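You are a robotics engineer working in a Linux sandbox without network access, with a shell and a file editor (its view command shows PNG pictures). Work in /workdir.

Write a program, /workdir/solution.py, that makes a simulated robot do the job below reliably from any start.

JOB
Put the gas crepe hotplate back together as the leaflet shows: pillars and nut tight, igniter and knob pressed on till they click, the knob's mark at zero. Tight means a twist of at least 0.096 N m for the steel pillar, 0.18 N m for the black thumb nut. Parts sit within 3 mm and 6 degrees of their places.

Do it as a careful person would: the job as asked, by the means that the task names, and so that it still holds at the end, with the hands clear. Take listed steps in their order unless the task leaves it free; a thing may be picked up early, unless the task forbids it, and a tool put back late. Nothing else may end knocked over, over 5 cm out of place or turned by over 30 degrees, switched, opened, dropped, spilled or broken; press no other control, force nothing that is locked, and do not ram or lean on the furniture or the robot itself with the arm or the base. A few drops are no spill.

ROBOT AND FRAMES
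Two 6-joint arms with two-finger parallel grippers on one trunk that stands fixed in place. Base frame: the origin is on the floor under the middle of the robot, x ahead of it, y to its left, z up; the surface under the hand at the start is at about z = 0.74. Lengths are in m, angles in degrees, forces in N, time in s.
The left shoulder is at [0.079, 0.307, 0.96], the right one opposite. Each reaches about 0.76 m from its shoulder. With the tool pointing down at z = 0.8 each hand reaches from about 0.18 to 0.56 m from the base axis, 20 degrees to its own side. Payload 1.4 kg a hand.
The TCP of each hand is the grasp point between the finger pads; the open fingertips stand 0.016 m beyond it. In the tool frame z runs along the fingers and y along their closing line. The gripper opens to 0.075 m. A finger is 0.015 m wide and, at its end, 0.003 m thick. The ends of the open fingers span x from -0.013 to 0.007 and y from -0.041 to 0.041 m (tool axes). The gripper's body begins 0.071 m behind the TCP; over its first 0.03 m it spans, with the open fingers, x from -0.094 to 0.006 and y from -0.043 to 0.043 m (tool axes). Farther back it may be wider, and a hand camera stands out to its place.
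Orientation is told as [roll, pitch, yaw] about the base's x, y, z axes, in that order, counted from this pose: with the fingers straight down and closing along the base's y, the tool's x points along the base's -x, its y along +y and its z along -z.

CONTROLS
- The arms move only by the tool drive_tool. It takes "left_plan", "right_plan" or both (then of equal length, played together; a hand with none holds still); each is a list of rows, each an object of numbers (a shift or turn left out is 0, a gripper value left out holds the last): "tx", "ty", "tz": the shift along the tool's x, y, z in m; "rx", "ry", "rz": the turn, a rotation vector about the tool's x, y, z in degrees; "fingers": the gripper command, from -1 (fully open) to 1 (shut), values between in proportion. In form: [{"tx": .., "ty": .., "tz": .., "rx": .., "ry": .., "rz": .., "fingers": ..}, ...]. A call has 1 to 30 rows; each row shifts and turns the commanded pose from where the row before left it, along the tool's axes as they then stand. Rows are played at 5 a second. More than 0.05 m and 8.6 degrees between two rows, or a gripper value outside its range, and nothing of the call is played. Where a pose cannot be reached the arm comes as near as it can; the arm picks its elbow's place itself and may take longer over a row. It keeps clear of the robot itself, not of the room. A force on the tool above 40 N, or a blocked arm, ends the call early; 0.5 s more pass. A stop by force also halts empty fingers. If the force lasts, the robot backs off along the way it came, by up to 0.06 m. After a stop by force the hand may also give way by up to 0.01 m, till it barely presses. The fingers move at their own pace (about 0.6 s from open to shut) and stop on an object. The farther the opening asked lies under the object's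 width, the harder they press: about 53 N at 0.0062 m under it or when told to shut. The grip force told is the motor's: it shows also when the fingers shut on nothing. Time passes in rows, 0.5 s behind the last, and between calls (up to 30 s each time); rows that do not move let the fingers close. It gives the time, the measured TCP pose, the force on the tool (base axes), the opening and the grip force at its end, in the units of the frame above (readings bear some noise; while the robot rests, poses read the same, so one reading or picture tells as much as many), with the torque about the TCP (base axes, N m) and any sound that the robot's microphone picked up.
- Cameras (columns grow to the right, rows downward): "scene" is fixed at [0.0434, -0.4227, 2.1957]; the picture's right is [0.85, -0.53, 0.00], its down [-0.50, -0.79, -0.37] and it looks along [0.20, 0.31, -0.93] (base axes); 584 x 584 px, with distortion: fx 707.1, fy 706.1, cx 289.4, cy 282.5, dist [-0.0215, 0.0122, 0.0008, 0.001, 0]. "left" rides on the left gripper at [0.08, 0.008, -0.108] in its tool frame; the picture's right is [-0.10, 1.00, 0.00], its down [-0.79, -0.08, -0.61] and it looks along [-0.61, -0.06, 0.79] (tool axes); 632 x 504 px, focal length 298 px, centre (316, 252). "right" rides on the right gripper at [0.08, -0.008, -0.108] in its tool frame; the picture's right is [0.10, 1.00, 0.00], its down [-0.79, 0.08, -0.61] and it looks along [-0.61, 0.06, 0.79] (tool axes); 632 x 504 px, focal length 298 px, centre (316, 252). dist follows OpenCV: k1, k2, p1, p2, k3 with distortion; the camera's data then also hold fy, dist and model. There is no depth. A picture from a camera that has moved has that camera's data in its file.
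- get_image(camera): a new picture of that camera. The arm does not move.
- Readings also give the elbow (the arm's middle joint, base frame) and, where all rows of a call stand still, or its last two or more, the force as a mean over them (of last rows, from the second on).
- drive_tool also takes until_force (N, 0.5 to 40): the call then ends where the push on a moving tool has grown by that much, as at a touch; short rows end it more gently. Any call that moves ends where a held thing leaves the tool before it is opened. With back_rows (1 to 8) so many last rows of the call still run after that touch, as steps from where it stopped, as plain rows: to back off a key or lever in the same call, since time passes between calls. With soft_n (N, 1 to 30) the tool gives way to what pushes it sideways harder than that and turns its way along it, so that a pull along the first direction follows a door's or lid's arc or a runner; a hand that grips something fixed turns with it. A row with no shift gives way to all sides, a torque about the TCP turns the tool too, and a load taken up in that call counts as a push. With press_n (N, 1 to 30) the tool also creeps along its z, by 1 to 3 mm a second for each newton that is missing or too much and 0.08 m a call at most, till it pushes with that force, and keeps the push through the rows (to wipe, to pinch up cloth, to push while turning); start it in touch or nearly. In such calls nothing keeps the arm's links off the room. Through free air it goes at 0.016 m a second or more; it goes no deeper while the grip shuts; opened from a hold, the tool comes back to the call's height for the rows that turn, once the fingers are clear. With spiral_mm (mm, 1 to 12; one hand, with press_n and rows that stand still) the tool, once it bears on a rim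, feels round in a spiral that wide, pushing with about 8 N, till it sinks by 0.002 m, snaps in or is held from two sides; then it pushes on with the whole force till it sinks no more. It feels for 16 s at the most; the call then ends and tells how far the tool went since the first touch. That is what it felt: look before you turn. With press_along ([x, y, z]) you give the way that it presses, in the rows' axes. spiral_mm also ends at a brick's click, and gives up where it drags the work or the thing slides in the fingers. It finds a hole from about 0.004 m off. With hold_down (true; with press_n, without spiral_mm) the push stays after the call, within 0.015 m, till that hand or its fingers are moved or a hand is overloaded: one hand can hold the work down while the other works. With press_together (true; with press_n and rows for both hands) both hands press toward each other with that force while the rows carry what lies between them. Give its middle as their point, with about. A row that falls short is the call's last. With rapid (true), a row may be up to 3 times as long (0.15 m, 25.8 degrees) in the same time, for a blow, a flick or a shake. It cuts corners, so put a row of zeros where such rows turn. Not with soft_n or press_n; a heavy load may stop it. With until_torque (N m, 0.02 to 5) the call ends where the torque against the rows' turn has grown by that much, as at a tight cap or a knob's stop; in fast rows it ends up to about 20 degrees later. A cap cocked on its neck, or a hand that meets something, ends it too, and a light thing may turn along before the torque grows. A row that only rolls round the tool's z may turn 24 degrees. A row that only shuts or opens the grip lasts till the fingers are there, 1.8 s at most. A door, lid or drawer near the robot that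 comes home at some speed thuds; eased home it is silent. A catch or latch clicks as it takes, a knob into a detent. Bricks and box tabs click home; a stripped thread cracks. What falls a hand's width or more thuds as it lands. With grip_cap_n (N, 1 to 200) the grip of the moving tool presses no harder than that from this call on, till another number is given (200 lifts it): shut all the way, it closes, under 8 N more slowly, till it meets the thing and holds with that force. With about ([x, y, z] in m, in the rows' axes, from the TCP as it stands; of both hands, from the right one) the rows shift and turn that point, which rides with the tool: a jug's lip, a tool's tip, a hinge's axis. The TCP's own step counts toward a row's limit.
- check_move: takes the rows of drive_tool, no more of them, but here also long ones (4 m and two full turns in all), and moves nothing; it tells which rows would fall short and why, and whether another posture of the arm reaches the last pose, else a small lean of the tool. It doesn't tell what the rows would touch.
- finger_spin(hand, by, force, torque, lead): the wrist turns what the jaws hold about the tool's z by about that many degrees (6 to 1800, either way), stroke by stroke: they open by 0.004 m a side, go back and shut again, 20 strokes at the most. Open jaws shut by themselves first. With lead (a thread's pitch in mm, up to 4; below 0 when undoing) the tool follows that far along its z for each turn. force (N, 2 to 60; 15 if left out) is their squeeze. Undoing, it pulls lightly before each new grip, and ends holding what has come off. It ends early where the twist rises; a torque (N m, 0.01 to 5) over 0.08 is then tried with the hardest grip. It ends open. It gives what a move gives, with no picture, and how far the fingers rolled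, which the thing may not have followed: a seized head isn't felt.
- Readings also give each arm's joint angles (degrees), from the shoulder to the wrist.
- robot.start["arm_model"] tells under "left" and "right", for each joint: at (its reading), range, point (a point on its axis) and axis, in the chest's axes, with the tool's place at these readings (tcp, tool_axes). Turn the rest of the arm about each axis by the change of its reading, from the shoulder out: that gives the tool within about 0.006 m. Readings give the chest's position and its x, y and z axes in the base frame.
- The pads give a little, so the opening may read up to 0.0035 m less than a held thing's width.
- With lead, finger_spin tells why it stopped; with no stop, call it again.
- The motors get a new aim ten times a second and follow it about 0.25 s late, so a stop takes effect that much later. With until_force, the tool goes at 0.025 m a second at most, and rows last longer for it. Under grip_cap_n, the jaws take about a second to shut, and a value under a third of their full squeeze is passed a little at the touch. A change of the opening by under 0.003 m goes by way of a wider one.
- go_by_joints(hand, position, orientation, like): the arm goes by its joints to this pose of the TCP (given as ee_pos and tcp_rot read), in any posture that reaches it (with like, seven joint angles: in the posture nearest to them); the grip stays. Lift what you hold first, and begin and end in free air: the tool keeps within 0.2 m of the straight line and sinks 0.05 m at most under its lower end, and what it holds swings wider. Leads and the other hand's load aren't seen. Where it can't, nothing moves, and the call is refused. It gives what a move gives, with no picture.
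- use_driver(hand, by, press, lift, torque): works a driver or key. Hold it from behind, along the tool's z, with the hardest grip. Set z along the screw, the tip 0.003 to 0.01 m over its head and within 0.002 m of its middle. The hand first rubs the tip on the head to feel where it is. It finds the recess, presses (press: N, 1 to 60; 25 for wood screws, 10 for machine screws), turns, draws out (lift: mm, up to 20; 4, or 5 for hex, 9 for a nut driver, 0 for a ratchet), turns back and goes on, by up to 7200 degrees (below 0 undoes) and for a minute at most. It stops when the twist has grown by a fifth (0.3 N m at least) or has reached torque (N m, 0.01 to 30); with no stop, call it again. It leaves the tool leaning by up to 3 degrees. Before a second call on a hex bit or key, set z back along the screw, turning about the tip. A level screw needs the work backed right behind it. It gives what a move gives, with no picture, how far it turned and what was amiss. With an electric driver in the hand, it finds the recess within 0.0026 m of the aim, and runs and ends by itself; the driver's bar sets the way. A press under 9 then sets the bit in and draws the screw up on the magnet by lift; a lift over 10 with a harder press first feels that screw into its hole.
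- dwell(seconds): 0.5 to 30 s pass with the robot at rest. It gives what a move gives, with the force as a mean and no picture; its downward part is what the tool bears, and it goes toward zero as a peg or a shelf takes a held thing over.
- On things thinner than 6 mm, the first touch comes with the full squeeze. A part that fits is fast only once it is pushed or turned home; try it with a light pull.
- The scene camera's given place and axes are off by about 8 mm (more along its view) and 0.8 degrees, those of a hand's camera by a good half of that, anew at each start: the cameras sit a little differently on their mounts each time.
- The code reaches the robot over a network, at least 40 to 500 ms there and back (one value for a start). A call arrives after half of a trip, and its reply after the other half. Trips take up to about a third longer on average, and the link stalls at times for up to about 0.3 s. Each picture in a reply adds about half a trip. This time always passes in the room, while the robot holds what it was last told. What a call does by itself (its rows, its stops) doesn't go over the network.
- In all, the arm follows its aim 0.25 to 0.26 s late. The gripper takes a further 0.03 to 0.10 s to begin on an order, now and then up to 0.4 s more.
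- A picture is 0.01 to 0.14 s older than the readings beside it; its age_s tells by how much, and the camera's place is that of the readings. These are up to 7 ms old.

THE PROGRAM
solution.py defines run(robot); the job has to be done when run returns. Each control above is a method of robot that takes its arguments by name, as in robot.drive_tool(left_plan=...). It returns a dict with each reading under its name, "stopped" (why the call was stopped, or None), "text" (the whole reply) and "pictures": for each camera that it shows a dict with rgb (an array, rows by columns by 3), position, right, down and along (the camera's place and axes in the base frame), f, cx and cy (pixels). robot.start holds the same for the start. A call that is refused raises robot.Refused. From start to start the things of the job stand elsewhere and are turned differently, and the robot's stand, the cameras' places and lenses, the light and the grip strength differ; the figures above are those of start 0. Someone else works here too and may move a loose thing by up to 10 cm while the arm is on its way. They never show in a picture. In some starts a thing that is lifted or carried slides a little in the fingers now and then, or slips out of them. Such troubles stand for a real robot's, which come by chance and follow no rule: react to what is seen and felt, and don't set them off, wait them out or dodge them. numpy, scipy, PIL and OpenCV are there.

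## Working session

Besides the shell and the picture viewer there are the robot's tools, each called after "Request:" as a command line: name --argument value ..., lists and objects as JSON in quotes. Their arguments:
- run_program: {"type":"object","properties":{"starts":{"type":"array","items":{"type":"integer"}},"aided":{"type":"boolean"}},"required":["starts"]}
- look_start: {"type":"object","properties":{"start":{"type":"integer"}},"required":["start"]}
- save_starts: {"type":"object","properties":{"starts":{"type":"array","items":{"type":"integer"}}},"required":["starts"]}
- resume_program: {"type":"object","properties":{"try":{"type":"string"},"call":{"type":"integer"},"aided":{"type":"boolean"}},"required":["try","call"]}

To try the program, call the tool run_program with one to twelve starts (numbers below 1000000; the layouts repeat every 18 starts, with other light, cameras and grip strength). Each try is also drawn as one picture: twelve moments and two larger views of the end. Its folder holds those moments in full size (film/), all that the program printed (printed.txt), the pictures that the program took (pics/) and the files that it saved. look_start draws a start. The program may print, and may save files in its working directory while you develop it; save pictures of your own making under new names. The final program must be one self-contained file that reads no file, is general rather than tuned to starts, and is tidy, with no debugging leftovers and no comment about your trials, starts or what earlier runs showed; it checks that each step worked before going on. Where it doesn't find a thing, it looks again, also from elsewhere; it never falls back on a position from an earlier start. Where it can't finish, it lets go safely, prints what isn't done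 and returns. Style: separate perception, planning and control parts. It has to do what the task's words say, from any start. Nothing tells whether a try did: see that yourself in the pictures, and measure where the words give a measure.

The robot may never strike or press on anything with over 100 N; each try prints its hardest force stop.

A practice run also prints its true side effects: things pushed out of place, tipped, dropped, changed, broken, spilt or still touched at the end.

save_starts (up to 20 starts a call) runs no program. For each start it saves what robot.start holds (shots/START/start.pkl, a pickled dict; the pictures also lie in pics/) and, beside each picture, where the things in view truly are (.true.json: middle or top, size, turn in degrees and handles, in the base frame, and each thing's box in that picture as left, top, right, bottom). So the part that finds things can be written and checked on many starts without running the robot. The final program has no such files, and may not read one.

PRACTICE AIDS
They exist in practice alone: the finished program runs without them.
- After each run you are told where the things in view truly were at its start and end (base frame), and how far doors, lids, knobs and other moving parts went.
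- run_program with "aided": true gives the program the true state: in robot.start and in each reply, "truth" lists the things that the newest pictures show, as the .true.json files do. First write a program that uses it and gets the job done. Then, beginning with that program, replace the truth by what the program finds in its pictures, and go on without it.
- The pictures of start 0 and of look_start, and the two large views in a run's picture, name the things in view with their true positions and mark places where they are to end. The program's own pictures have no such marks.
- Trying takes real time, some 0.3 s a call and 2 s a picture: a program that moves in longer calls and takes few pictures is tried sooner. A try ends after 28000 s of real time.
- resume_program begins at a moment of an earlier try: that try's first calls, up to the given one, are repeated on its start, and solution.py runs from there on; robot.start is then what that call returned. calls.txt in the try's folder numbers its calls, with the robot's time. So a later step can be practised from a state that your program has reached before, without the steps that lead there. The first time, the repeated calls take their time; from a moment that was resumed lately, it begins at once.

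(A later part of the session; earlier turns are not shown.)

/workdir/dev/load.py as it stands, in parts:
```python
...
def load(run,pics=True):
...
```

```bash
cd /workdir; cat src/b_vision.py src/c_shapes.py
```

```text
# ======================================================================================
# Perception: pictures, outlines and edge fitting
# ======================================================================================

def nearest_rotation(M):
    u, _, vt = np.linalg.svd(M)
    return u @ vt


def stated_mount(hand):
    """The hand camera in its tool frame, as the robot's data state it."""
    s = SIDE[hand]
    axes = np.array([[-0.0975 * s, 0.99525, 0.0], [-0.78715, -0.0771 * s, -0.612], [-0.6091, -0.0597 * s, 0.7909]])
    return Pose([0.0798, 0.00783 * s, -0.10836 + 0.00023 * s], nearest_rotation(axes.T))


MOUNT = {hand: stated_mount(hand) for hand in HANDS}

# Pictures are held as brightness, red minus blue, and red minus green. An edge style is a
# weight for each of these, and whether the weighted value must fall from inside to outside.
CHANNELS = np.array([[1 / 3, 1 / 3, 1 / 3], [1, 0, -1], [1, -1, 0]], np.float32)
ANY_EDGE = (1.0, 0.8, 0.8, 0)
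HUE_EDGE = (0.25, 1.0, 1.0, 0)
BRIGHT_EDGE = (1.0, 0.0, 0.0, 1)
DARK_EDGE = (-1.0, 0.0, 0.0, 1)
BRASS_EDGE = (-0.3, 1.0, 0.0, 1)
RED_EDGE = (-0.3, 0.0, 1.0, 1)
BLUE_EDGE = (0.0, -1.0, 0.0, 1)
GREY_EDGE = (0.0, -1.0, -0.5, 1)


class View:
    """One hand-camera picture with the joint readings at which it was taken."""

    def __init__(self, picture, hand, opening):
        self.hand, self.opening = hand, opening
        self.rgb = np.asarray(picture["rgb"], np.float32)
        self.height, self.width = self.rgb.shape[:2]
        self.f, self.centre = float(picture["f"]), np.array([picture["cx"], picture["cy"]], float) - 0.5
        self.image = cv2.GaussianBlur(self.rgb @ CHANNELS.T, (0, 0), 0.7)
        axes = nearest_rotation(np.array([picture["right"], picture["down"], picture["along"]], float).T)
        self.camera = Pose(picture["position"], axes)
        self.q = inverse(hand, self.camera @ MOUNT[hand].inv())
        self.clear = np.ones((self.height, self.width), np.uint8)
        self.blurred = {}

    def smooth(self, width):
        if width <= 1.5:
            return self.image
        if width not in self.blurred:
            self.blurred[width] = cv2.GaussianBlur(self.image, (0, 0), width / 3)
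        return self.blurred[width]

    def pixels(self, points):
        """Pixels of points given in the camera's axes."""
        return points[..., :2] / np.maximum(points[..., 2:], 0.01) * self.f + self.centre

    def project(self, points):
        return self.pixels((np.asarray(points, float) - self.camera.p) @ self.camera.R)

    def rays(self, uv):
        xy = (np.asarray(uv, float) - self.centre) / self.f
        return np.concatenate([xy, np.ones_like(xy[..., :1])], -1) @ self.camera.R.T

    def on_level(self, uv, z):
        """Where the rays through these pixels meet the level plane at height z."""
        d = self.rays(uv)
        return self.camera.p + d * ((z - self.camera.p[2]) / np.minimum(d[..., 2:], -1e-3))

    def shows(self, uv):
        u, v = np.rint(uv[..., 0]).astype(int), np.rint(uv[..., 1]).astype(int)
        inside = (u > 1) & (v > 1) & (u < self.width - 2) & (v < self.height - 2)
        return inside & (self.clear[np.clip(v, 0, self.height - 1), np.clip(u, 0, self.width - 1)] > 0)

    def sample(self, uv, image=None):
        flat = np.ascontiguousarray(uv, np.float32).reshape(-1, 2)
        count = len(flat)
        flat = np.pad(flat, ((0, -count % 1024 if count else 1024), (0, 0))).reshape(-1, 1024, 2)
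        image = self.image if image is None else image
        values = cv2.remap(image, flat, None, cv2.INTER_LINEAR, borderMode=cv2.BORDER_REPLICATE)
        return values.reshape(-1, *image.shape[2:])[:count].reshape(uv.shape[:-1] + image.shape[2:])

    def cover(self, points, margin=2):
        """Marks the hull of these points (camera axes) as hidden."""
        hull = cv2.convexHull(np.rint(np.clip(self.pixels(points), -3000, 3000)).astype(np.int32))
        cv2.fillConvexPoly(self.clear, hull, 0)
        cv2.polylines(self.clear, [hull], True, 0, 2 * margin + 1)


class Outline:
    """Edge samples of a shape: points, tangents, outward directions and edge styles."""

    def __init__(self, points, tangents, outward, style):
        self.points = np.asarray(points, float).reshape(-1, 3)
        self.tangents = np.broadcast_to(tangents, self.points.shape)
        self.outward = np.broadcast_to(outward, self.points.shape)
        self.style = np.broadcast_to(np.asarray(style, np.float32), (len(self.points), 4))

    def __add__(self, other):
        return Outline(*(np.concatenate(pair) for pair in zip(self.fields(), other.fields())))

    def __len__(self):
        return len(self.points)

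    def fields(self):
        return self.points, self.tangents, self.outward, self.style

    def where(self, keep):
        return Outline(*(field[keep] for field in self.fields()))

    def moved(self, pose):
        return Outline(pose.apply(self.points), self.tangents @ pose.R.T, self.outward @ pose.R.T, self.style)


def joined(outlines):
    return Outline(*(np.concatenate(fields) for fields in zip(*(o.fields() for o in outlines))))


def circle(radius, z, style, count, start=0.0, end=360.0, centre=(0.0, 0.0)):
    a = np.radians(start + (end - start) * (np.arange(count) + 0.5) / count)
    radial = np.stack([np.cos(a), np.sin(a), 0 * a], 1)
    return Outline(radial * radius + [centre[0], centre[1], z], np.cross(UP, radial), radial, style)


def segment(a, b, outward, style, count):
    a, b = np.asarray(a, float), np.asarray(b, float)
    t = (np.arange(count)[:, None] + 0.5) / count
    return Outline(a + (b - a) * t, unit(b - a), outward, style)


def polygon(corners, z, style, count):
    """A level polygon, its corners listed counter-clockwise."""
    corners = np.c_[corners, np.full(len(corners), z)]
    return joined([segment(a, b, np.cross(b - a, UP), style, count)
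                   for a, b in zip(corners, np.roll(corners, -1, 0))])


def facing_arc(eye, radius, centre=(0.0, 0.0)):
    """Heading and half width of the side of an upright cylinder that the eye sees."""
    d = eye[:2] - np.asarray(centre)
    return heading(d), math.degrees(math.acos(min(1.0, radius / max(length(d), 1e-6))))


def flanks(eye, radius, low, high, style, count, centre=(0.0, 0.0)):
    """The two straight silhouette lines of an upright cylinder."""
    toward, half = facing_arc(eye, radius, centre)
    lines = []
    for n in (bearing(toward - half), bearing(toward + half)):
        foot = n * radius + [centre[0], centre[1], 0]
        lines.append(segment(foot + UP * low, foot + UP * high, n, style, count))
    return joined(lines)


def edge_normals(view, outline):
    """Pixels and outward picture normals of an outline given in the camera's axes."""
    uv = view.pixels(outline.points)
    along = unit(view.pixels(outline.points + outline.tangents * 1e-4) - uv)
    normal = along[..., ::-1] * [1, -1]
    out = view.pixels(outline.points + unit(outline.outward) * 1e-4) - uv
    return uv, normal * np.where((normal * out).sum(-1, keepdims=True) < 0, -1, 1)


def edge_strength(step, style):
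    """Strength of colour steps (inside minus outside) for each sample's style."""
    weighted = step * style[..., :3]
    return np.where(style[..., 3] > 0, np.maximum(weighted.sum(-1), 0), np.sqrt((weighted ** 2).sum(-1)))


class Edges:
    """Edges found in a view beside the samples of an outline."""

    def __init__(self, view, outline, to_camera, reach):
        seen = outline.moved(to_camera)
        uv, normal = edge_normals(view, seen)
        keep = view.shows(uv) & (seen.points[:, 2] > 0.02)
        uv, normal, style = uv[keep], normal[keep], outline.style[keep]
        steps = np.arange(-reach - 1, reach + 1.01, 0.5)
        line = uv[:, None] + normal[:, None] * steps[:, None]
        side = (normal[:, ::-1] * [1, -1])[:, None] * 1.2
        profile = (view.sample(line) + view.sample(line + side) + view.sample(line - side)) / 3
        strength = edge_strength(profile[:, :-2] - profile[:, 2:], style[:, None]) * view.shows(line[:, 1:-1])
        inner = strength[:, 1:-1]
        peaks = inner * (inner >= strength[:, :-2]) * (inner >= strength[:, 2:])
        best = np.argmax(peaks * np.exp(-0.7 * (steps[2:-2] / reach) ** 2), 1)
        rows = np.arange(len(uv))
        before, at, after = (strength[rows, best + k] for k in range(3))
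        offset = steps[2:-2][best] + 0.25 * np.clip((before - after) / np.minimum(before - 2 * at + after, -1e-6), -1, 1)
        self.view, self.kept = view, keep
        self.points, self.normal = outline.points[keep], normal
        self.found = uv + normal * offset[:, None]
        self.weight = np.clip((peaks[rows, best] - 1.5) / 5.0, 0, 1)

    def misses(self, to_camera):
        return ((self.view.pixels(to_camera.apply(self.points)) - self.found) * self.normal).sum(1)

    def support(self, to_camera, within=1.0):
        """How many samples lie on a clear edge."""
        return float((self.weight * (np.abs(self.misses(to_camera)) < within)).sum())


def fit_edges(sights, x, mean, spread, reaches, noise=0.6):
    """Fits parameters x so that outlines lie on the edges of their views.

    A sight is (view, outline for an eye, camera-from-shape pose for parameters). The prior is
    mean and spread. Returns the parameters, the information of the edges alone, and the number
    of samples that agree and that were in sight."""
    x, spread = np.array(x, float), np.asarray(spread, float)
    prior = np.diag(1 / spread ** 2)
    for reach in reaches:
        found = [(Edges(view, outline(place(x).inv().p), place(x), reach), place) for view, outline, place in sights]
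        weight = np.concatenate([edges.weight for edges, _ in found])

        def misses(at):
            return np.concatenate([edges.misses(place(at)) for edges, place in found])

        r = misses(x)
        J = np.stack([(misses(x + step) - r) / 0.01 for step in np.eye(len(x)) * 0.01], 1)
        dx = np.zeros(len(x))
        for scale in np.geomspace(reach / 1.5, max(reach / 6, 0.45), 6):
            w = weight / (1 + ((r + J @ dx) / scale) ** 2) ** 2 / max(noise, scale) ** 2
            information = J.T @ (J * w[:, None])
            dx = -np.linalg.solve(information + prior, J.T @ (w * r) + prior @ (x - mean))
        x = x + dx
    agree = sum(edges.support(place(x)) for edges, place in found)
    return x, information, agree, len(weight)


def edge_score(view, uv, normal, style, width, full=14.0):
    """For each sample, 0 to 1: is there an edge within about width pixels? NaN where hidden."""
    image = view.smooth(width)
    step = view.sample(uv - normal * width, image) - view.sample(uv + normal * width, image)
    return np.where(view.shows(uv), np.minimum(edge_strength(step, style) / full, 1), np.nan)


def placement_scores(view, outline, poses, width, unseen=0.3):
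    """Mean edge score of an outline at each of many camera-from-shape poses."""
    R, p = np.array([pose.R for pose in poses]), np.array([pose.p for pose in poses])
    seen = SimpleNamespace(points=outline.points @ R.transpose(0, 2, 1) + p[:, None],
                           tangents=outline.tangents @ R.transpose(0, 2, 1),
                           outward=outline.outward @ R.transpose(0, 2, 1))
    uv, normal = edge_normals(view, seen)
    return np.nan_to_num(edge_score(view, uv, normal, outline.style, width), nan=unseen).mean(1)

# ======================================================================================
# Perception: the shapes of the gripper and of the hotplate's body
# ======================================================================================

# The body's frame stands on the table under the centre post; its x points away from the red box.
PAN_RADIUS, PAN_WALL, PAN_FLOOR, PAN_RIM = 0.116, 0.1102, 0.040, 0.070
STUD_CIRCLE, STUD_TOP, PIN_TOP = 0.097, 0.050, 0.052
STUD_HEADINGS, PIN_HEADING = (0, 120, 240), 180
HEX_TOP, POST_TOP = 0.080, 0.094
BOX_FRONT, BOX_HALF_WIDTH, BOX_TOP = 0.1779, 0.036, 0.040
SPINDLE, SPINDLE_TOP = (-0.150, 0.0), 0.0535
YELLOW_ON_RED = (0.0, 1.0, -1.0, 1)


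def finger_outline(opening):
    """Silhouette of both fingers in the tool frame."""
    heights = np.array([10, 0, -10, -20, -35, -50]) / 1000
    thickness = np.array([3.47, 4.74, 6.04, 9.45, 14.75, 19.92]) / 1000
    parts = []
    for s in (-1, 1):
        y = s * (opening / 2 + 0.00108)
        parts.append(segment((-0.0221, y, 0.0013), (-0.0472, y, -0.0377), (0, -s, 0), ANY_EDGE, 14))
        outer = np.c_[0.0057 - 0.057 * heights, y + s * thickness, heights - 0.0027]
        parts += [segment(a, b, (0, s, 0), ANY_EDGE, 4) for a, b in zip(outer, outer[1:])]
        parts.append(segment((0.0027, y + s * 0.0006, 0.0193), (0.0027, y + s * 0.0014, 0.0193),
                             UP, (-1, -0.5, 0, 1), 2))
    return joined(parts)


def cover_gripper(view, mount, margin=3):
    to_camera = mount.inv()
    for s in (-1, 1):
        y = view.opening / 2
        tip = [(0.003, 0, 0.02), (0.003, 0.004, 0.02), (-0.012, 0, 0.016)]
        waist = [(0.007, 0.0075, -0.013), (0.007, 0, -0.013), (-0.033, 0, -0.013)]
        root = [(0.009, 0.022, -0.053), (0.011, 0.023, -0.075), (0.011, 0, -0.075), (-0.07, 0, -0.07)]
        for piece in (tip + waist, waist + root):
            view.cover(to_camera.apply([(x, s * (y + d), z) for x, d, z in piece]), margin)
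    view.cover(to_camera.apply(list(itertools.product((0.013, -0.09), (-0.066, 0.066), (-0.066, -0.12)))), margin)


def pan_hides(points, eye):
    """Which points (body frame) the pan's wall hides from the eye."""
    t = (PAN_RIM - points[:, 2]) / np.maximum(eye[2] - points[:, 2], 1e-3)
    crossing = np.linalg.norm((points + (eye - points) * t[:, None])[:, :2], axis=1)
    inside = np.linalg.norm(points[:, :2], axis=1) < PAN_RADIUS - 0.001
    return (points[:, 2] < PAN_RIM - 0.001) & np.where(inside, crossing > PAN_WALL, crossing < PAN_RADIUS + 0.003)


def rim_outline():
    return circle(PAN_RADIUS, PAN_RIM, HUE_EDGE, 120)


def pan_outline(eye, bare):
    """The round features of the body; the post and the floor's edge only while the pan is bare."""
    parts, toward = [rim_outline()], heading(eye)
    if bare:
        parts.append(circle(PAN_WALL, 0.0404, BRIGHT_EDGE, 24, toward + 125, toward + 235))
        if length(eye[:2]) > 0.03:
            parts += [flanks(eye, 0.006, 0.043, 0.058, BRASS_EDGE, 5), flanks(eye, 0.0027, 0.087, 0.092, BRASS_EDGE, 2),
                      circle(0.006, 0.0404, BRASS_EDGE, 5, toward - 60, toward + 60),
                      circle(0.0024, 0.0938, BRASS_EDGE, 4, toward + 120, toward + 240)]
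    outline = joined(parts)
    return outline.where(~pan_hides(outline.points, eye))


def box_outline(eye):
    """The red box with its white marks and the knob's spindle."""
    ring = circle(1.0, 0.0, BRIGHT_EDGE, 10)
    oval = [0.0047, 0.0033, 1.0]
    parts = [polygon([(-0.1567, -0.0273), (-0.1505, -0.0323), (-0.1367, -0.0273), (-0.1505, -0.0223)], BOX_TOP, BRIGHT_EDGE, 3),
             polygon([(-0.1553, 0.0272), (-0.1512, 0.0242), (-0.1436, 0.0272), (-0.1512, 0.0302)], BOX_TOP, BRIGHT_EDGE, 2),
             Outline(ring.points * oval + [-0.1736, 0, BOX_TOP], unit(ring.tangents * oval), ring.outward, BRIGHT_EDGE)]
    if eye[0] > -BOX_FRONT:
        parts.append(segment((-BOX_FRONT, -0.032, BOX_TOP), (-BOX_FRONT, 0.032, BOX_TOP), (-1, 0, 0), RED_EDGE, 12))
    for s in (-1, 1):
        if eye[1] * s < BOX_HALF_WIDTH - 0.005:
            y = s * BOX_HALF_WIDTH
            parts.append(segment((-0.174, y, BOX_TOP), (-0.13, y, BOX_TOP), (0, s, 0), RED_EDGE, 10))
    toward = heading(eye[:2] - SPINDLE)
    parts += [flanks(eye, 0.0033, 0.047, 0.052, YELLOW_ON_RED, 2, SPINDLE),
              circle(0.0033, SPINDLE_TOP, YELLOW_ON_RED, 5, toward + 110, toward + 250, SPINDLE)]
    outline = joined(parts)
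    return outline.where(~pan_hides(outline.points, eye))


def find_red_box(view, table):
    """Where the largest patch of the box's red lies in this view, or None."""
    r, g, b = np.moveaxis(cv2.GaussianBlur(view.rgb, (0, 0), 1.5) + 4, -1, 0)
    red = ((r > 1.55 * g) & (r - g > 18) & (g - b < 0.3 * (r - g)) & (view.clear > 0)).astype(np.uint8)
    count, labels = cv2.connectedComponents(cv2.morphologyEx(red, cv2.MORPH_OPEN, np.ones((5, 5), np.uint8)))
    best, best_area = None, 0.0012
    for label in range(1, count):
        v, u = np.nonzero(labels == label)
        spots = view.on_level(np.c_[u, v], table + 0.03)
        depth = (spots - view.camera.p) @ view.camera.R[:, 2]
        area = float(((depth / view.f) ** 2).sum())
        if area > best_area and depth.max() < 0.9:
            best, best_area = np.median(spots, 0), area
    return best
```

```bash
cd /workdir; cat src/d_calib.py dev/rec.py dev/load.py dev/common.py dev/t_cal.py; cat solution.py
```

```text
# ======================================================================================
# Perception: calibration of arms and cameras, and the pose of the hotplate's body
# ======================================================================================

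NOMINAL_TABLE = 0.74
JOINT_SPREAD = [1.2, 0.8, 1.0, 2.2, 2.2, 2.5]
MOUNT_SPREAD = [4.0, 3.0, 5.0, 0.4, 0.4, 0.3]
PICTURE_SPREAD = np.array([0.55, 0.55, 0.4, 0.13, 0.13, 0.15])


class Calibration:
    """Least-squares estimate of each arm's joint offsets and camera mount, of the table's
    height, and of the body's place. The body gets new unknowns whenever it may have moved.
    Lengths in the state are in mm, angles in degrees."""

    SLOT = {"left": 0, "right": 12}
    TABLE = 24

    def __init__(self):
        self.x = np.zeros(25)
        self.terms = []
        self.covariance = None
        self.body_slot = None
        self.bare = True
        spread = np.r_[JOINT_SPREAD, MOUNT_SPREAD, JOINT_SPREAD, MOUNT_SPREAD, 3.0]
        self.add(np.arange(25), lambda x: x / spread)

    def add(self, slots, residual):
        self.terms.append(SimpleNamespace(slots=np.asarray(slots), residual=residual, J=None, r=None))
        self.solve()

    def solve(self, afresh=False):
        """One Gauss-Newton step; terms keep their linearisation unless afresh."""
        H, b = np.zeros((len(self.x),) * 2), np.zeros(len(self.x))
        for term in self.terms:
            x = self.x[term.slots]
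            if term.J is None or afresh:
                r = term.residual(x)
                term.J = np.stack([(term.residual(x + d) - r) / 0.01 for d in np.eye(len(x)) * 0.01], 1)
                term.r = r - term.J @ x
            H[np.ix_(term.slots, term.slots)] += term.J.T @ term.J
            b[term.slots] += term.J.T @ term.r
        self.covariance = np.linalg.inv(H)
        self.x = -self.covariance @ b

    def arm_state(self, hand):
        return self.x[self.SLOT[hand]:self.SLOT[hand] + 12]

    def offsets(self, hand):
        return self.arm_state(hand)[:6]

    def mount(self, hand):
        return MOUNT[hand].nudged(self.arm_state(hand)[6:])

    @property
    def table(self):
        return NOMINAL_TABLE + self.x[self.TABLE] / 1000

    @staticmethod
    def body_pose(table, place):
        return Pose([place[0] / 1000, place[1] / 1000, NOMINAL_TABLE + table / 1000], rot_z(place[2]))

    @property
    def body(self):
        return self.body_pose(self.x[self.TABLE], self.x[self.body_slot:self.body_slot + 3])

    def put_body(self, pose, shift, turn):
        """The body now stands near this pose, within shift mm and turn degrees."""
        mean = np.array([pose.p[0] * 1000, pose.p[1] * 1000, pose.yaw])
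        self.body_slot = len(self.x)
        self.x = np.r_[self.x, mean]
        self.add(self.body_slot + np.arange(3), lambda x: (x - mean) / [shift, shift, turn])

    def loosen_body(self, shift, turn):
        """The body may have been nudged by about shift mm and turn degrees."""
        old, self.body_slot = self.body_slot, len(self.x)
        self.x = np.r_[self.x, self.x[old:old + 3]]
        self.add(np.r_[old:old + 3, self.body_slot:self.body_slot + 3],
                 lambda x: (x[3:] - x[:3]) / [shift, shift, turn])

    def place_view(self, view):
        """Gives the view its calibrated camera pose and masks the gripper."""
        view.mount = self.mount(view.hand)
        view.camera = forward(view.hand, view.q + self.offsets(view.hand)) @ view.mount
        view.clear[:] = 1
        cover_gripper(view, view.mount)
        return view

    def learn_mount(self, views):
        """Measures where the camera sits from the fingers' outline in views of one empty hand."""
        hand = views[0].hand
        for view in views:
            view.clear[:] = 1
        sights = [(view, lambda eye, w=view.opening: finger_outline(w), lambda x: MOUNT[hand].nudged(x).inv())
                  for view in views]
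        guesses = [[x, y, z, 0, 0, 0] for x, y, z in itertools.product((-4, 4), (-3, 3), (-6, 6))]
        fits = [fit_edges(sights[:2], guess, 0, MOUNT_SPREAD, (16, 10, 6, 4, 2)) for guess in guesses]
        x, information, agree, count = fit_edges(sights, max(fits, key=lambda f: f[2])[0], 0, MOUNT_SPREAD, (4, 3, 2))
        if agree > 0.6 * count:
            weights = self.weights(information, np.array([0.6, 0.4, 0.6, 0.3, 0.3, 0.2]))
            self.add(self.SLOT[hand] + np.arange(6, 12), lambda mount: weights @ (mount - x))
        for view in views:
            self.place_view(view)
        return agree > 0.6 * count

    @staticmethod
    def weights(information, noise):
        covariance = np.linalg.inv(information + np.eye(6) * 1e-4) + np.diag(noise ** 2)
        return np.linalg.cholesky(np.linalg.inv(covariance)).T

    def view_slots(self, hand):
        return np.r_[self.SLOT[hand]:self.SLOT[hand] + 12, self.TABLE, self.body_slot:self.body_slot + 3]

    def camera_on_body(self, hand, q, x):
        """The camera in the body's frame, drawn back to the stated TCP so that turns pivot there."""
        camera = forward(hand, q + x[:6]) @ MOUNT[hand].nudged(x[6:12])
        return self.body_pose(x[12], x[13:]).inv() @ camera @ MOUNT[hand].inv()

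    def expectation(self, view):
        """Where the view's camera should be on the body, and the covariance of that."""
        slots = self.view_slots(view.hand)
        x = self.x[slots]
        expected = self.camera_on_body(view.hand, view.q, x)
        J = np.stack([self.camera_on_body(view.hand, view.q, x + d).minus(expected) / 0.01
                      for d in np.eye(len(x)) * 0.01], 1)
        return expected, J @ self.covariance[np.ix_(slots, slots)] @ J.T + np.diag(PICTURE_SPREAD ** 2)

    def sight_body(self, view, learn=True, slack=0.0):
        """Fits the body in a view and corrects the view's camera pose. Tells whether it fitted.

        Slack is an extra uncertainty, in mm and half as many degrees, as under a load."""
        hand = view.hand
        expected, covariance = self.expectation(view)
        root = np.linalg.cholesky(covariance + np.diag([1, 1, 1, 0.25, 0.25, 0.25]) * slack ** 2)

        def place(z):
            return (expected.nudged(root @ z) @ MOUNT[hand]).inv()

        def pan(eye):
            return pan_outline(eye, self.bare)

        def whole(eye):
            return pan(eye) + box_outline(eye)

        z, unit_spread = np.zeros(6), np.full(6, 1.5)
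        rim = rim_outline().points[::10]
        doubt = max(np.abs(view.pixels(place(d).apply(rim)) - view.pixels(place(z).apply(rim))).mean() for d in np.eye(6))
        if doubt > 2.0:
            z = self.search_body(view, place, pan, doubt)
        z, information, agree, count = fit_edges([(view, whole, place)], z, 0, unit_spread, (4, 3, 2, 2), 0.5)
        if agree < max(25, 0.45 * count) or length(z) > 7:
            return False
        measured = expected.nudged(root @ z)
        if learn:
            inverse_root = np.linalg.inv(root)
            weights = self.weights(inverse_root.T @ information @ inverse_root, PICTURE_SPREAD)
            q = view.q
            self.add(self.view_slots(hand), lambda x: weights @ self.camera_on_body(hand, q, x).minus(measured))
        view.camera = self.body @ measured @ MOUNT[hand]
        return True

    @staticmethod
    def search_body(view, place, pan, doubt):
        """A wide search: first the round pan, then its turn from the red box."""
        guesses = np.random.default_rng(0).normal(size=(int(np.clip(doubt ** 2 * 6, 100, 2500)), 6)) * 1.3
        eye = place(np.zeros(6)).inv().p
        width = 4 if doubt > 6 else 2
        scores = placement_scores(view, pan(eye) + box_outline(eye), [place(z) for z in guesses], width)
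        reaches = (12, 8, 5, 3) if doubt > 6 else (6, 4, 3)
        fits = [fit_edges([(view, pan, place)], guesses[i], 0, np.full(6, 1.5), reaches) for i in np.argsort(-scores)[:4]]
        z, information = max(fits, key=lambda f: f[2] - 0.2 * f[0] @ f[0])[:2]
        loosest = np.linalg.eigh(information)[1][:, 0]
        turns = [z + loosest * (t - z @ loosest) for t in np.linspace(-4, 4, 81)]
        box = box_outline(place(z).inv().p)
        scores = placement_scores(view, box, [place(t) for t in turns], 1.5) - np.linspace(-4, 4, 81) ** 2 * 0.004
        return turns[int(np.argmax(scores))]

import pickle, time as _time
class Rec:
    """development wrapper: logs every call and reply"""
    def __init__(s,robot):
        s._r=robot; s.start=robot.start; s.Refused=robot.Refused; s._f=open('log.pkl','wb'); s.n=0
        s._put('start',{},robot.start)
    def _put(s,name,kw,r):
        r=dict(r); r.pop('arm_model',None)
        import cv2
        r['pictures']={c:{**p,'rgb':cv2.imencode('.png',p['rgb'])[1]} for c,p in r.get('pictures',{}).items()}
        pickle.dump((s.n,name,kw,r,_time.time()),s._f); s._f.flush()
    def note(s,**kw): s._put('note',kw,{})
    def __getattr__(s,name):
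        f=getattr(s._r,name)
        def g(**kw):
            s.n+=1
            r=f(**kw); s._put(name,kw,r); return r
        return g
import pickle,cv2,glob,numpy as np
def load(run,pics=True):
    p=sorted(glob.glob(f'/workdir/runs/{run}/log.pkl') or glob.glob(f'/workdir/runs/{run}*/log.pkl'))[0]; out=[]
    with open(p,'rb') as f:
        while True:
            try: n,name,kw,r,t=pickle.load(f)
            except Exception: break
            if pics:
                for c in r['pictures'].values(): c['rgb']=cv2.imdecode(c['rgb'],1)
            out.append((n,name,kw,r,t))
    return out
import sys,glob
for _f in ['head.py']+sorted(x.split('/')[-1] for x in glob.glob('/workdir/src/[a-y]_*.py')):
    exec(compile(open('/workdir/src/'+_f).read(),'/workdir/src/'+_f,'exec'))
from load import load
np.set_printoptions(precision=4,suppress=True,linewidth=170)
def views(run):
    V=[];w={'left':.075,'right':.075}
    for n,name,kw,r,t in load(run):
        for h in HANDS: w[h]=r.get(h+'_width',w[h])
        if name!='get_image' or kw['camera']=='scene': continue
        h=kw['camera']; v=View(r['pictures'][h],h,w[h]); v.n=n; v.truth=r.get('truth'); V.append(v)
    return V
def draw(v,items,s=2,box=None):
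    im=cv2.resize(v.rgb.astype(np.uint8),None,fx=s,fy=s,interpolation=cv2.INTER_CUBIC)
    for uv,col in items:
        for u in np.reshape(uv,(-1,2)):
            if np.abs(u).max()<3000: cv2.circle(im,tuple(np.rint(((u+.5)*s-.5)*8).astype(int)),8,col,-1,cv2.LINE_AA,3)
    if box is not None: im=im[int(box[1]*s):int(box[3]*s),int(box[0]*s):int(box[2]*s)]
    return im
def tile(ims,cols,path='/workdir/view/a.png'):
    h=max(i.shape[0] for i in ims);w=max(i.shape[1] for i in ims)
    ims=[np.pad(i,((0,h-i.shape[0]),(0,w-i.shape[1]),(0,0))) for i in ims]
    while len(ims)%cols: ims.append(ims[0]*0)
    cv2.imwrite(path,np.vstack([np.hstack(ims[i:i+cols]) for i in range(0,len(ims),cols)])[...,::-1])
def ortho_img(v,pose,x0,x1,y0,y1,z,res=.00025):
    """top view: rows = +x downward, cols = +y"""
    X,Y=np.meshgrid(np.arange(x0,x1,res),np.arange(y0,y1,res),indexing='ij')
    return v.sample(v.project(pose.apply(np.stack([X,Y,0*X+z],-1))),v.rgb).astype(np.uint8)
from common import *
import time
np.set_printoptions(precision=2,suppress=True,linewidth=170)
for run in ('005_start0','005_start7'):
    V=views(run); C=Calibration()
    for h in HANDS:
        t=time.time(); print(C.learn_mount([v for v in V if v.hand==h][:4]),C.arm_state(h),time.time()-t)
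    for v in V: C.place_view(v)
    b=find_red_box(V[0],C.table); print(b)
    C.put_body(Pose(b+[.145,0,0]),15,6)
    for v in V[:10]+V[14:20]:
        t=time.time(); C.place_view(v); c0=v.camera; ok=C.sight_body(v); c1=v.camera; C.solve(True); C.place_view(v)
        print(v.n,ok,(c1@v.mount.inv()).minus(c0@v.mount.inv()),(c1@v.mount.inv()).minus(v.camera@v.mount.inv()),'%.2f'%(time.time()-t))
    print(C.x, np.sqrt(np.diag(C.covariance)))
import numpy as np
from scipy.spatial.transform import Rotation as Rot
R0=np.diag([-1.,1,-1])
def rot(axis,deg): return Rot.from_rotvec(np.array(axis,float)/np.linalg.norm(axis)*np.radians(deg)).as_matrix()
def Rx(a): return rot([1,0,0],a)
def Ry(a): return rot([0,1,0],a)
def Rz(a): return rot([0,0,1],a)
def from_rpy(r): return Rot.from_euler('xyz',r,degrees=True).as_matrix()@R0
def to_rpy(R): return Rot.from_matrix(R@R0).as_euler('xyz',degrees=True)
SIDE={'left':1.,'right':-1.}
LIM=np.array([[-148,173],[-88,118],[2,175],[-88,88],[2,178],[-118,118]],float)
L1=0.264; L2=np.hypot(.245,.06); B2=np.degrees(np.arctan2(.06,.245))
def fk(hand,q):
    s=SIDE[hand]
    A=Rz(-s*q[0]); p=np.array([.06,s*.3,.96])+A@[.02,0,0]
    p=p+A@Ry(q[1])@[0,0,L1]
    p=p+A@Ry(q[1]+q[2]-90)@[.245,0,.06]
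    B=A@Ry(q[1]+q[2]+q[3]-180)
    p=p+B@[0,0,-.074]
    R=B@Rx(s*(q[4]-90))@Rz(s*q[5])@R0
    return p+R@[.044,0,.1664],R
def ik(hand,p,R):
    s=SIDE[hand]
    W=np.asarray(p)-R@[.044,0,.1664]-[.06,s*.3,.96]
    a1=np.degrees(np.arctan2(W[1],W[0]))
    phi,a5,a6=Rot.from_matrix(Rz(-a1)@R@R0).as_euler('YXZ',degrees=True)
    J=np.array([np.hypot(W[0],W[1])-.02,0,W[2]])+Ry(phi)@[0,0,.074]
    d=np.hypot(J[0],J[2])
    c=(d*d-L1*L1-L2*L2)/(2*L1*L2)
    if abs(c)>1: return None
    e=np.degrees(np.arccos(c))
    q2=np.degrees(np.arctan2(J[0],J[2])-np.arctan2(L2*np.sin(np.radians(e)),L1+L2*c))
    q3=e+B2
    return np.array([-s*a1,q2,q3,phi+180-q2-q3,90+s*a5,s*a6])
def ok(q,m=0): return q is not None and np.all(q>LIM[:,0]+m) and np.all(q<LIM[:,1]-m)
import pickle, time as _time
class Rec:
    """development wrapper: logs every call and reply"""
    def __init__(s,robot):
        s._r=robot; s.start=robot.start; s.Refused=robot.Refused; s._f=open('log.pkl','wb'); s.n=0
        s._put('start',{},robot.start)
    def _put(s,name,kw,r):
        r=dict(r); r.pop('arm_model',None)
        import cv2
        r['pictures']={c:{**p,'rgb':cv2.imencode('.png',p['rgb'])[1]} for c,p in r.get('pictures',{}).items()}
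        pickle.dump((s.n,name,kw,r,_time.time()),s._f); s._f.flush()
    def note(s,**kw): s._put('note',kw,{})
    def __getattr__(s,name):
        f=getattr(s._r,name)
        def g(**kw):
            s.n+=1
            r=f(**kw); s._put(name,kw,r); return r
        return g
def run(robot):
    robot=Rec(robot)
    T=robot.start['truth']
    def pos(n): return np.array([t['centre'] for t in T if t['name']==n][0])
    def look(h,pt,dist,pitch,dyaw,zmin=.87,ang=20,roll=0):
        s=SIDE[h]; az=np.degrees(np.arctan2(pt[1]-s*.3,pt[0]-.06))
        R=Rz(az+dyaw)@Ry(pitch)@Rx(roll)@R0
        a=np.radians(ang); d=R@[-np.sin(a),0,np.cos(a)]
        p=pt-d*dist-R@[.08,0,-.108]
        if p[2]<zmin: p=p-d*(zmin-p[2])/-d[2]
        if not ok(ik(h,p,R),2): print('no ik',h,pt,dist,pitch,dyaw); return
        try: robot.go_by_joints(hand=h,position=list(p),orientation=list(to_rpy(R)))
        except robot.Refused as e: print('refused',h,pt,dist,pitch,dyaw); return
        robot.dwell(seconds=.5)
        robot.get_image(camera=h)
    b=pos('hotplate body')+[.02,0,-.01]
    for h in ('left','right'):
        s=SIDE[h]
        for dist,pitch,dyaw,off in ((.3,-10,0,-.03),(.26,-15,40,-.03),(.26,-15,-40,-.03),(.22,0,-s*75,-.03),(.22,0,s*70,-.03),(.24,-35,0,-.02),(.2,-15,-s*30,.04),(.2,5,0,-.12),(.22,-20,s*35,0)):
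            look(h,b+[off,0,0],dist,pitch,dyaw)
        look(h,b+[-.15,0,0],.1,0,s*30,zmin=.83,ang=30)
        robot.go_by_joints(hand=h,position=[.3,s*.3,.93],orientation=[0,0,0])
        if h=='left':
            look(h,np.array([.27,.42,.76]),.22,0,0)
            look(h,np.array([.27,.36,.76]),.22,-20,50)
            look(h,pos('baking plate'),.3,-10,0)
            look(h,pos('baking plate'),.26,-30,-30)
            robot.go_by_joints(hand=h,position=[.3,s*.35,.95],orientation=[0,0,0])
        else:
            look(h,pos('blue drip shield'),.17,-10,0,zmin=.81)
            look(h,pos('blue drip shield'),.17,-40,0,zmin=.81)
            look(h,pos('black thumb nut'),.12,-30,0,zmin=.79,ang=28)
            look(h,pos('star burner'),.15,0,0,zmin=.8)
            look(h,pos('star burner'),.15,-40,0,zmin=.8)
            robot.go_by_joints(hand=h,position=[.5,-.42,.85],orientation=[0,-20,0])
            for f in (-.5,0,.5,1):
                robot.drive_tool(right_plan=[{'fingers':f}]*2); robot.get_image(camera=h)
```

View /workdir/start0/pics/000_scene.png

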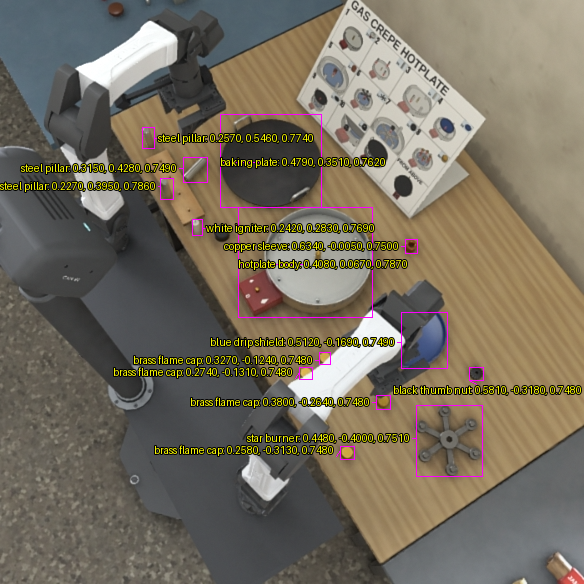

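```bash
cd /workdir; ls runs/005_start0 runs/005_start0/pics | head -80; ls shots/0 shots/0/pics; python3 - <<'E'
import json,glob
for s in range(18):
    T={}
    for f in glob.glob(f'shots/{s}/pics/*.true.json'):
        d=json.load(open(f))
        if s==0 and not T: print(type(d), d if isinstance(d,dict) else d[:2])
        for t in (d if isinstance(d,list) else d.get('things',[])):
            T[(t['name'],tuple(t.get('centre',t.get('top',[0]))))]=t
    print(s,len(T))
E
```

```text
runs/005_start0:
calls.txt
film
film.png
log.pkl
pics
printed.txt
solution.py

runs/005_start0/pics:
000_left.json
000_left.png
000_right.json
000_right.png
000_scene.json
000_scene.png
003_left.json
003_left.png
007_left.json
007_left.png
010_left.json
010_left.png
014_left.json
014_left.png
017_left.json
017_left.png
021_left.json
021_left.png
024_left.json
024_left.png
028_left.json
028_left.png
031_left.json
031_left.png
035_left.json
035_left.png
039_left.json
039_left.png
043_left.json
043_left.png
046_left.json
046_left.png
050_left.json
050_left.png
055_right.json
055_right.png
058_right.json
058_right.png
062_right.json
062_right.png
065_right.json
065_right.png
069_right.json
069_right.png
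072_right.json
072_right.png
077_right.json
077_right.png
080_right.json
080_right.png
084_right.json
084_right.png
087_right.json
087_right.png
091_right.json
091_right.png
094_right.json
094_right.png
097_right.json
097_right.png
099_right.json
099_right.png
101_right.json
101_right.png
shots/0:
pics
start.pkl

shots/0/pics:
000_left.json
000_left.png
000_left.true.json
000_right.json
000_right.png
000_right.true.json
000_scene.json
000_scene.png
000_scene.true.json
<class 'dict'> {'time_s': 0.0, 'things': [{'name': 'hotplate body', 'centre': [0.408, 0.067, 0.787], 'size': [0.232, 0.32, 0.094], 'yaw': -92.0, 'tilt': 0, 'foot_top_z': [0.74, 0.834], 'box': [238, 207, 372, 317]}, {'name': 'blue drip shield', 'centre': [0.512, -0.169, 0.749], 'size': [0.16, 0.156, 0.018], 'yaw': -88.0, 'tilt': 0, 'foot_top_z': [0.74, 0.758], 'box': [401, 312, 447, 368]}, {'name': 'copper sleeve', 'centre': [0.634, -0.005, 0.75], 'size': [0.025, 0.024, 0.02], 'yaw': 78.0, 'tilt': 0, 'foot_top_z': [0.74, 0.76], 'box': [405, 239, 417, 253]}, {'name': 'star burner', 'centre': [0.448, -0.4, 0.751], 'size': [0.142, 0.126, 0.021], 'yaw': -59.0, 'tilt': 0, 'foot_top_z': [0.74, 0.761], 'box': [416, 405, 482, 476]}, {'name': 'brass flame cap', 'centre': [0.327, -0.124, 0.748], 'size': [0.026, 0.026, 0.017], 'yaw': -176.0, 'tilt': 0, 'foot_top_z': [0.74, 0.757], 'box': [319, 352, 330, 364]}, {'name': 'brass flame cap', 'centre': [0.38, -0.264, 0.748], 'size': [0.026, 0.026, 0.017], 'yaw': -52.0, 'tilt': 0, 'foot_top_z': [0.74, 0.757], 'box': [376, 395, 390, 409]}, {'name': 'brass flame cap', 'centre': [0.258, -0.313, 0.748], 'size': [0.026, 0.026, 0.017], 'yaw': -155.0, 'tilt': 0, 'foot_top_z': [0.74, 0.757], 'box': [340, 446, 354, 459]}, {'name': 'brass flame cap', 'centre': [0.378, -0.134, 0.748],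 'size': [0.026, 0.026, 0.017], 'yaw': 66.0, 'tilt': 0, 'foot_top_z': [0.74, 0.757]}, {'name': 'brass flame cap', 'centre': [0.244, -0.243, 0.748], 'size': [0.026, 0.026, 0.017], 'yaw': -178.0, 'tilt': 0, 'foot_top_z': [0.74, 0.757]}, {'name': 'brass flame cap', 'centre': [0.274, -0.131, 0.748], 'size': [0.026, 0.026, 0.017], 'yaw': 90.0, 'tilt': 0, 'foot_top_z': [0.74, 0.757], 'box': [299, 367, 312, 379]}, {'name': 'baking plate', 'centre': [0.479, 0.351, 0.762], 'size': [0.253, 0.24, 0.044], 'yaw': -86.0, 'tilt': 0, 'foot_top_z': [0.74, 0.784], 'box': [220, 114, 321, 207]}, {'name': 'steel pillar', 'centre': [0.257, 0.546, 0.774], 'size': [0.018, 0.018, 0.068], 'yaw': -48.0, 'tilt': 0, 'foot_top_z': [0.74, 0.808], 'box': [142, 127, 154, 148]}, {'name': 'steel pillar', 'centre': [0.315, 0.428, 0.749], 'size': [0.018, 0.018, 0.068], 'yaw': 110.0, 'tilt': 90, 'foot_top_z': [0.738, 0.76], 'box': [183, 157, 207, 182]}, {'name': 'steel pillar', 'centre': [0.227, 0.395, 0.786], 'size': [0.018, 0.018, 0.068], 'yaw': 112.0, 'tilt': 0, 'foot_top_z': [0.752, 0.82], 'box': [160, 178, 173, 199]}, {'name': 'white igniter', 'centre': [0.242, 0.283, 0.769], 'size': [0.016, 0.016, 0.059], 'yaw': -87.0, 'tilt': 0, 'foot_top_z': [0.74, 0.799], 'box': [192, 219, 202, 235]}, {'name': 'black thumb nut', 'centre': [0.581, -0.318, 0.748], 'size': [0.028, 0.027, 0.016], 'yaw': -3.0, 'tilt': 0, 'foot_top_z': [0.74, 0.756], 'box': [469, 367, 483, 380]}]}
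0 16
1 16
2 16
3 16
4 16
5 16
6 16
7 16
8 16
9 16
10 16
11 16
12 16
13 16
14 16
15 16
16 16
17 16
```

```bash
cd /workdir; cat > dev/lay.py <<'E'
import json,glob,numpy as np
def things(s):
    T={}
    for f in sorted(glob.glob(f'/workdir/shots/{s}/pics/*.true.json')):
        for t in json.load(open(f))['things']: T[(t['name'],tuple(t['centre']))]=t
    return list(T.values())
if __name__=='__main__':
  for s in range(18):
    T=things(s); o=[]
    for n,k in (('hotplate body','B'),('baking plate','PL'),('blue drip shield','SH'),('copper sleeve','SL'),('star burner','BU'),('black thumb nut','N'),('white igniter','I'),('steel pillar','P'),('brass flame cap','c')):
        L=[t for t in T if t['name']==n]
        o.append(k+' '+' '.join('(%d,%d%s%s)'%(t['centre'][0]*1000,t['centre'][1]*1000,',z%d'%(t['foot_top_z'][0]*1000) if t['foot_top_z'][0]>.7415 else '',',T%d'%t['tilt'] if t['tilt']>2 else '') for t in L))
    print(s,' '.join(o), [t['name'] for t in T if t['name'] not in ('hotplate body','baking plate','blue drip shield','copper sleeve','star burner','black thumb nut','white igniter','steel pillar','brass flame cap')])
E
python3 dev/lay.py; cat runs/005_start0/printed.txt | tail -50
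```

```text
0 B (408,67) PL (479,351) SH (512,-169) SL (634,-5) BU (448,-400) N (581,-318) I (242,283) P (257,546) (315,428,T90) (227,395,z752) c (327,-124) (380,-264) (258,-313) (378,-134) (244,-243) (274,-131) []
1 B (425,175) PL (486,461) SH (490,-70) SL (684,-225) BU (386,-280) N (699,31) I (337,483) P (289,638) (217,522) (257,505,z752) c (228,61) (357,21) (335,-163) (207,5) (336,-80) (295,-27) []
2 B (642,11) PL (658,275) SH (706,-220) SL (490,-307) BU (547,-491) N (713,-386) I (486,245,z752) P (596,432) (493,357) (481,289,z752) c (496,-186) (576,-229) (429,-293) (438,-39) (498,-245) (556,-281) []
3 B (525,25) PL (580,352) SH (602,-200) SL (751,-57) BU (407,-415) N (740,-237) I (314,269,T90) P (361,482) (416,388) (310,365) c (373,-128) (428,-174) (331,-79) (326,13) (370,-272) (533,-368) []
4 B (475,-25) PL (514,295) SH (545,-260) SL (642,-504) BU (393,-474) N (607,-405) I (321,175) P (320,436) (319,337,z752) (274,304) c (394,-348) (263,42) (375,-197) (755,-173) (684,-74) (331,-272) []
5 B (385,135) PL (415,465) SH (472,-145) SL (258,-132) BU (300,-245) N (451,-293) I (190,339) P (163,553) (181,476) (264,452) c (317,-52) (231,-70) (587,-26) (627,-280) ['gas knob', 'peg board']
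6 B (443,188) PL (474,492) SH (482,-44) SL (597,-216) BU (286,-230) N (693,-38) I (292,468,z752) P (225,583) (286,555,z752) (211,502) c (218,135) (228,27) (309,-72) (639,28) (433,-276) (427,-220) []
7 B (425,75) PL (478,351) SH (419,-191) SL (449,-358) BU (317,-372) N (678,-140) I (226,294,T90) P (401,528) (292,488) (264,346,z752) c (271,-93) (225,43) (305,-216) (643,-268) (556,-103) (616,100) []
8 B (570,17) PL (609,314) SH (755,-221) SL (605,-274) BU (489,-384) N (465,-150) I (405,254,z752) P (416,481,T90) (407,371,z752) (465,324,T78) c (392,-148) (440,-259) (615,-192) (677,-432) (511,-245) (412,-203) []
9 B (475,-25) PL (538,240) SH (642,-286) SL (563,-424) BU (402,-435) N (648,-542) I (279,264) P (371,366) (413,278,T76) (337,245,z752) c (287,-208) (467,-289) (365,-272) (519,-234) (268,-69) (437,-214) []
10 B (480,49) PL (505,335) SH (535,-179) SL (675,-260) BU (343,-444) N (384,-305) I (291,181) P (267,410) (322,385,z752) (267,344) c (341,-138) (318,-257) (411,-212) (653,-132) (520,-439) (712,-370) []
11 B (442,67) PL (470,343) SH (589,-176) SL (394,-133) BU (357,-338) N (718,-163) I (302,250) P (215,452) (292,419,z752) (278,377,z752) c (251,-97) (466,-122) (321,-101) (385,-193) (554,-343) (287,-219) []
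12 B (441,178) PL (436,492) SH (642,-205) SL (437,3) BU (303,-180) N (480,-273) I (284,429,z752) P (329,646) (211,561) (270,492,z752) c (342,-10) (235,195) (242,-72) (294,18) (309,-78) (714,65) []
13 B (532,-88) PL (581,198) SH (610,-331) SL (466,-254) BU (680,-549) N (780,-160) I (410,127) P (429,381) (356,247,z752) (400,205) c (327,-43) (341,-309) (419,-321) (417,-498) (494,-351) (311,-116) []
14 B (471,81) PL (536,350) SH (729,-154) SL (624,-315) BU (427,-391) N (518,-206) I (363,346,z752) P (361,564) (286,392,T90) c (309,-143) (543,-99) (382,-146) (694,17) (459,-75) (354,-229) ['gas knob']
15 B (536,20) PL (564,344) SH (589,-219) SL (790,-133) BU (514,-426) N (766,-206) I (323,286,T90) P (350,525) (408,412,z752) (326,321) c (363,-154) (391,-289) (415,-164) (334,-42) (347,-217) (349,-361) []
16 B (537,176) PL (579,497) SH (768,-165) SL (792,-288) BU (522,-324) N (680,-41) I (313,378) P (414,577) (362,559,z752) (415,449) c (444,17) (362,-23) (567,-124) (421,-193) (550,-68) (384,-115) []
17 B (533,-83) PL (573,198) SH (631,-343) SL (726,-510) BU (439,-519) N  I (309,196) P (353,408) (367,324,z752) (353,290) c (415,-272) (347,-344) (325,-135) (512,-288) (456,-315) (431,-380) ['gas knob']
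no ik right [0.398 0.067 0.777] 0.22 0 75.0
no ik right [0.398 0.067 0.777] 0.22 0 -70.0
no ik right [0.468 0.067 0.777] 0.2 -15 30.0
no ik right [0.308 0.067 0.777] 0.2 5 0
```

View /workdir/runs/005_start0/pics/039_left.png

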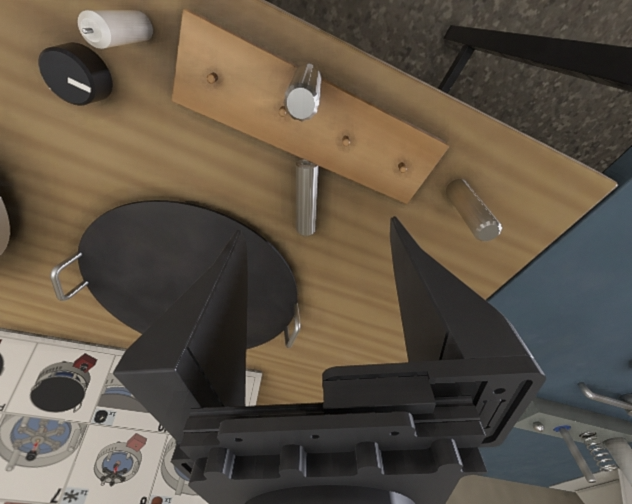

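```bash
cd /workdir; head -14 runs/005_start0/calls.txt | cut -c1-220; cd dev; python3 - <<'E'
from load import load
L=load('005_start0',False)
for n,name,kw,r,t in L:
    if name=='drive_tool':
        for k,v in r.items():
            if k not in('truth','pictures','text'): print(k,v)
        print(r['text'][:1500]); break
print([ (n,name) for n,name,kw,r,t in L[:12]])
E
```

```text
1 1.6 s go_by_joints
2 2.8 s dwell
3 3.0 s get_image
4 4.3 s go_by_joints
5 5.4 s dwell
6 5.7 s get_image
7 7.2 s go_by_joints
8 8.4 s dwell
9 8.6 s get_image
10 9.7 s go_by_joints
11 10.9 s dwell
12 11.1 s get_image
13 12.9 s go_by_joints
14 14.1 s dwell
stopped None
time_s 77.1
left_ee_pos [0.3002, 0.3498, 0.9487]
left_tcp_rot [-0.3, 0.1, 0.0]
left_wrist_force [0.5, 0.9, -0.5]
left_mean force [0.36, 0.33, -0.23]
left_moment [-0.02, -0.01, -0.02]
left_width 0.0754
left_gripper_force 0.0
left_joint angles [-10.1, 4.2, 0.0, 107.5, 68.5, 89.8, -10.0]
left_elbow [0.0997, 0.3076, 1.2222]
right_ee_pos [0.5006, -0.4199, 0.8519]
right_tcp_rot [-0.3, -20.0, 0.1]
right_wrist_force [-2.0, 1.0, -0.3]
right_mean force [-2.74, 1.18, -0.36]
right_moment [-0.04, -0.03, -0.08]
right_width 0.0561
right_gripper_force 0.1
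right_joint angles [-15.7, 36.5, 0.0, 85.5, 38.5, 84.9, -14.8]
right_elbow [0.2271, -0.3462, 1.1749]
right joints allow a turn about the tool's z of [140.0, -100.0]
chest position [0.0001, -0.0001, 0.9598]
chest axes [[1.0, 0.0, 0.0], [0.0, 1.0, 0.0], [0.0, 0.0, 1.0]]
time_s: 77.1
left_ee_pos: [0.3002, 0.3498, 0.9487]
left_tcp_rot: [-0.3, 0.1, 0.0]
left_wrist_force: [0.5, 0.9, -0.5]
left_mean force: [0.36, 0.33, -0.23]
left_moment: [-0.02, -0.01, -0.02]
left_width: 0.0754
left_gripper_force: 0.0
left_joint angles: [-10.1, 4.2, 0.0, 107.5, 68.5, 89.8, -10.0]
left_elbow: [0.0997, 0.3076, 1.2222]
right_ee_pos: [0.5006, -0.4199, 0.8519]
right_tcp_rot: [-0.3, -20.0, 0.1]
right_wrist_force: [-2.0, 1.0, -0.3]
right_mean force: [-2.74, 1.18, -0.36]
right_moment: [-0.04, -0.03, -0.08]
right_width: 0.0561
right_gripper_force: 0.1
right_joint angles: [-15.7, 36.5, 0.0, 85.5, 38.5, 84.9, -14.8]
right_elbow: [0.2271, -0.3462, 1.1749]
right joints allow a turn about the tool's z of: [140.0, -100.0]
chest position: [0.0001, -0.0001, 0.9598]
chest axes: [[1.0, 0.0, 0.0], [0.0, 1.0, 0.0], [0.0, 0.0, 1.0]]
[(0, 'start'), (1, 'go_by_joints'), (2, 'dwell'), (3, 'get_image'), (4, 'go_by_joints'), (5, 'dwell'), (6, 'get_image'), (7, 'go_by_joints'), (8, 'dwell'), (9, 'get_image'), (10, 'go_by_joints'), (11, 'dwell')]
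```

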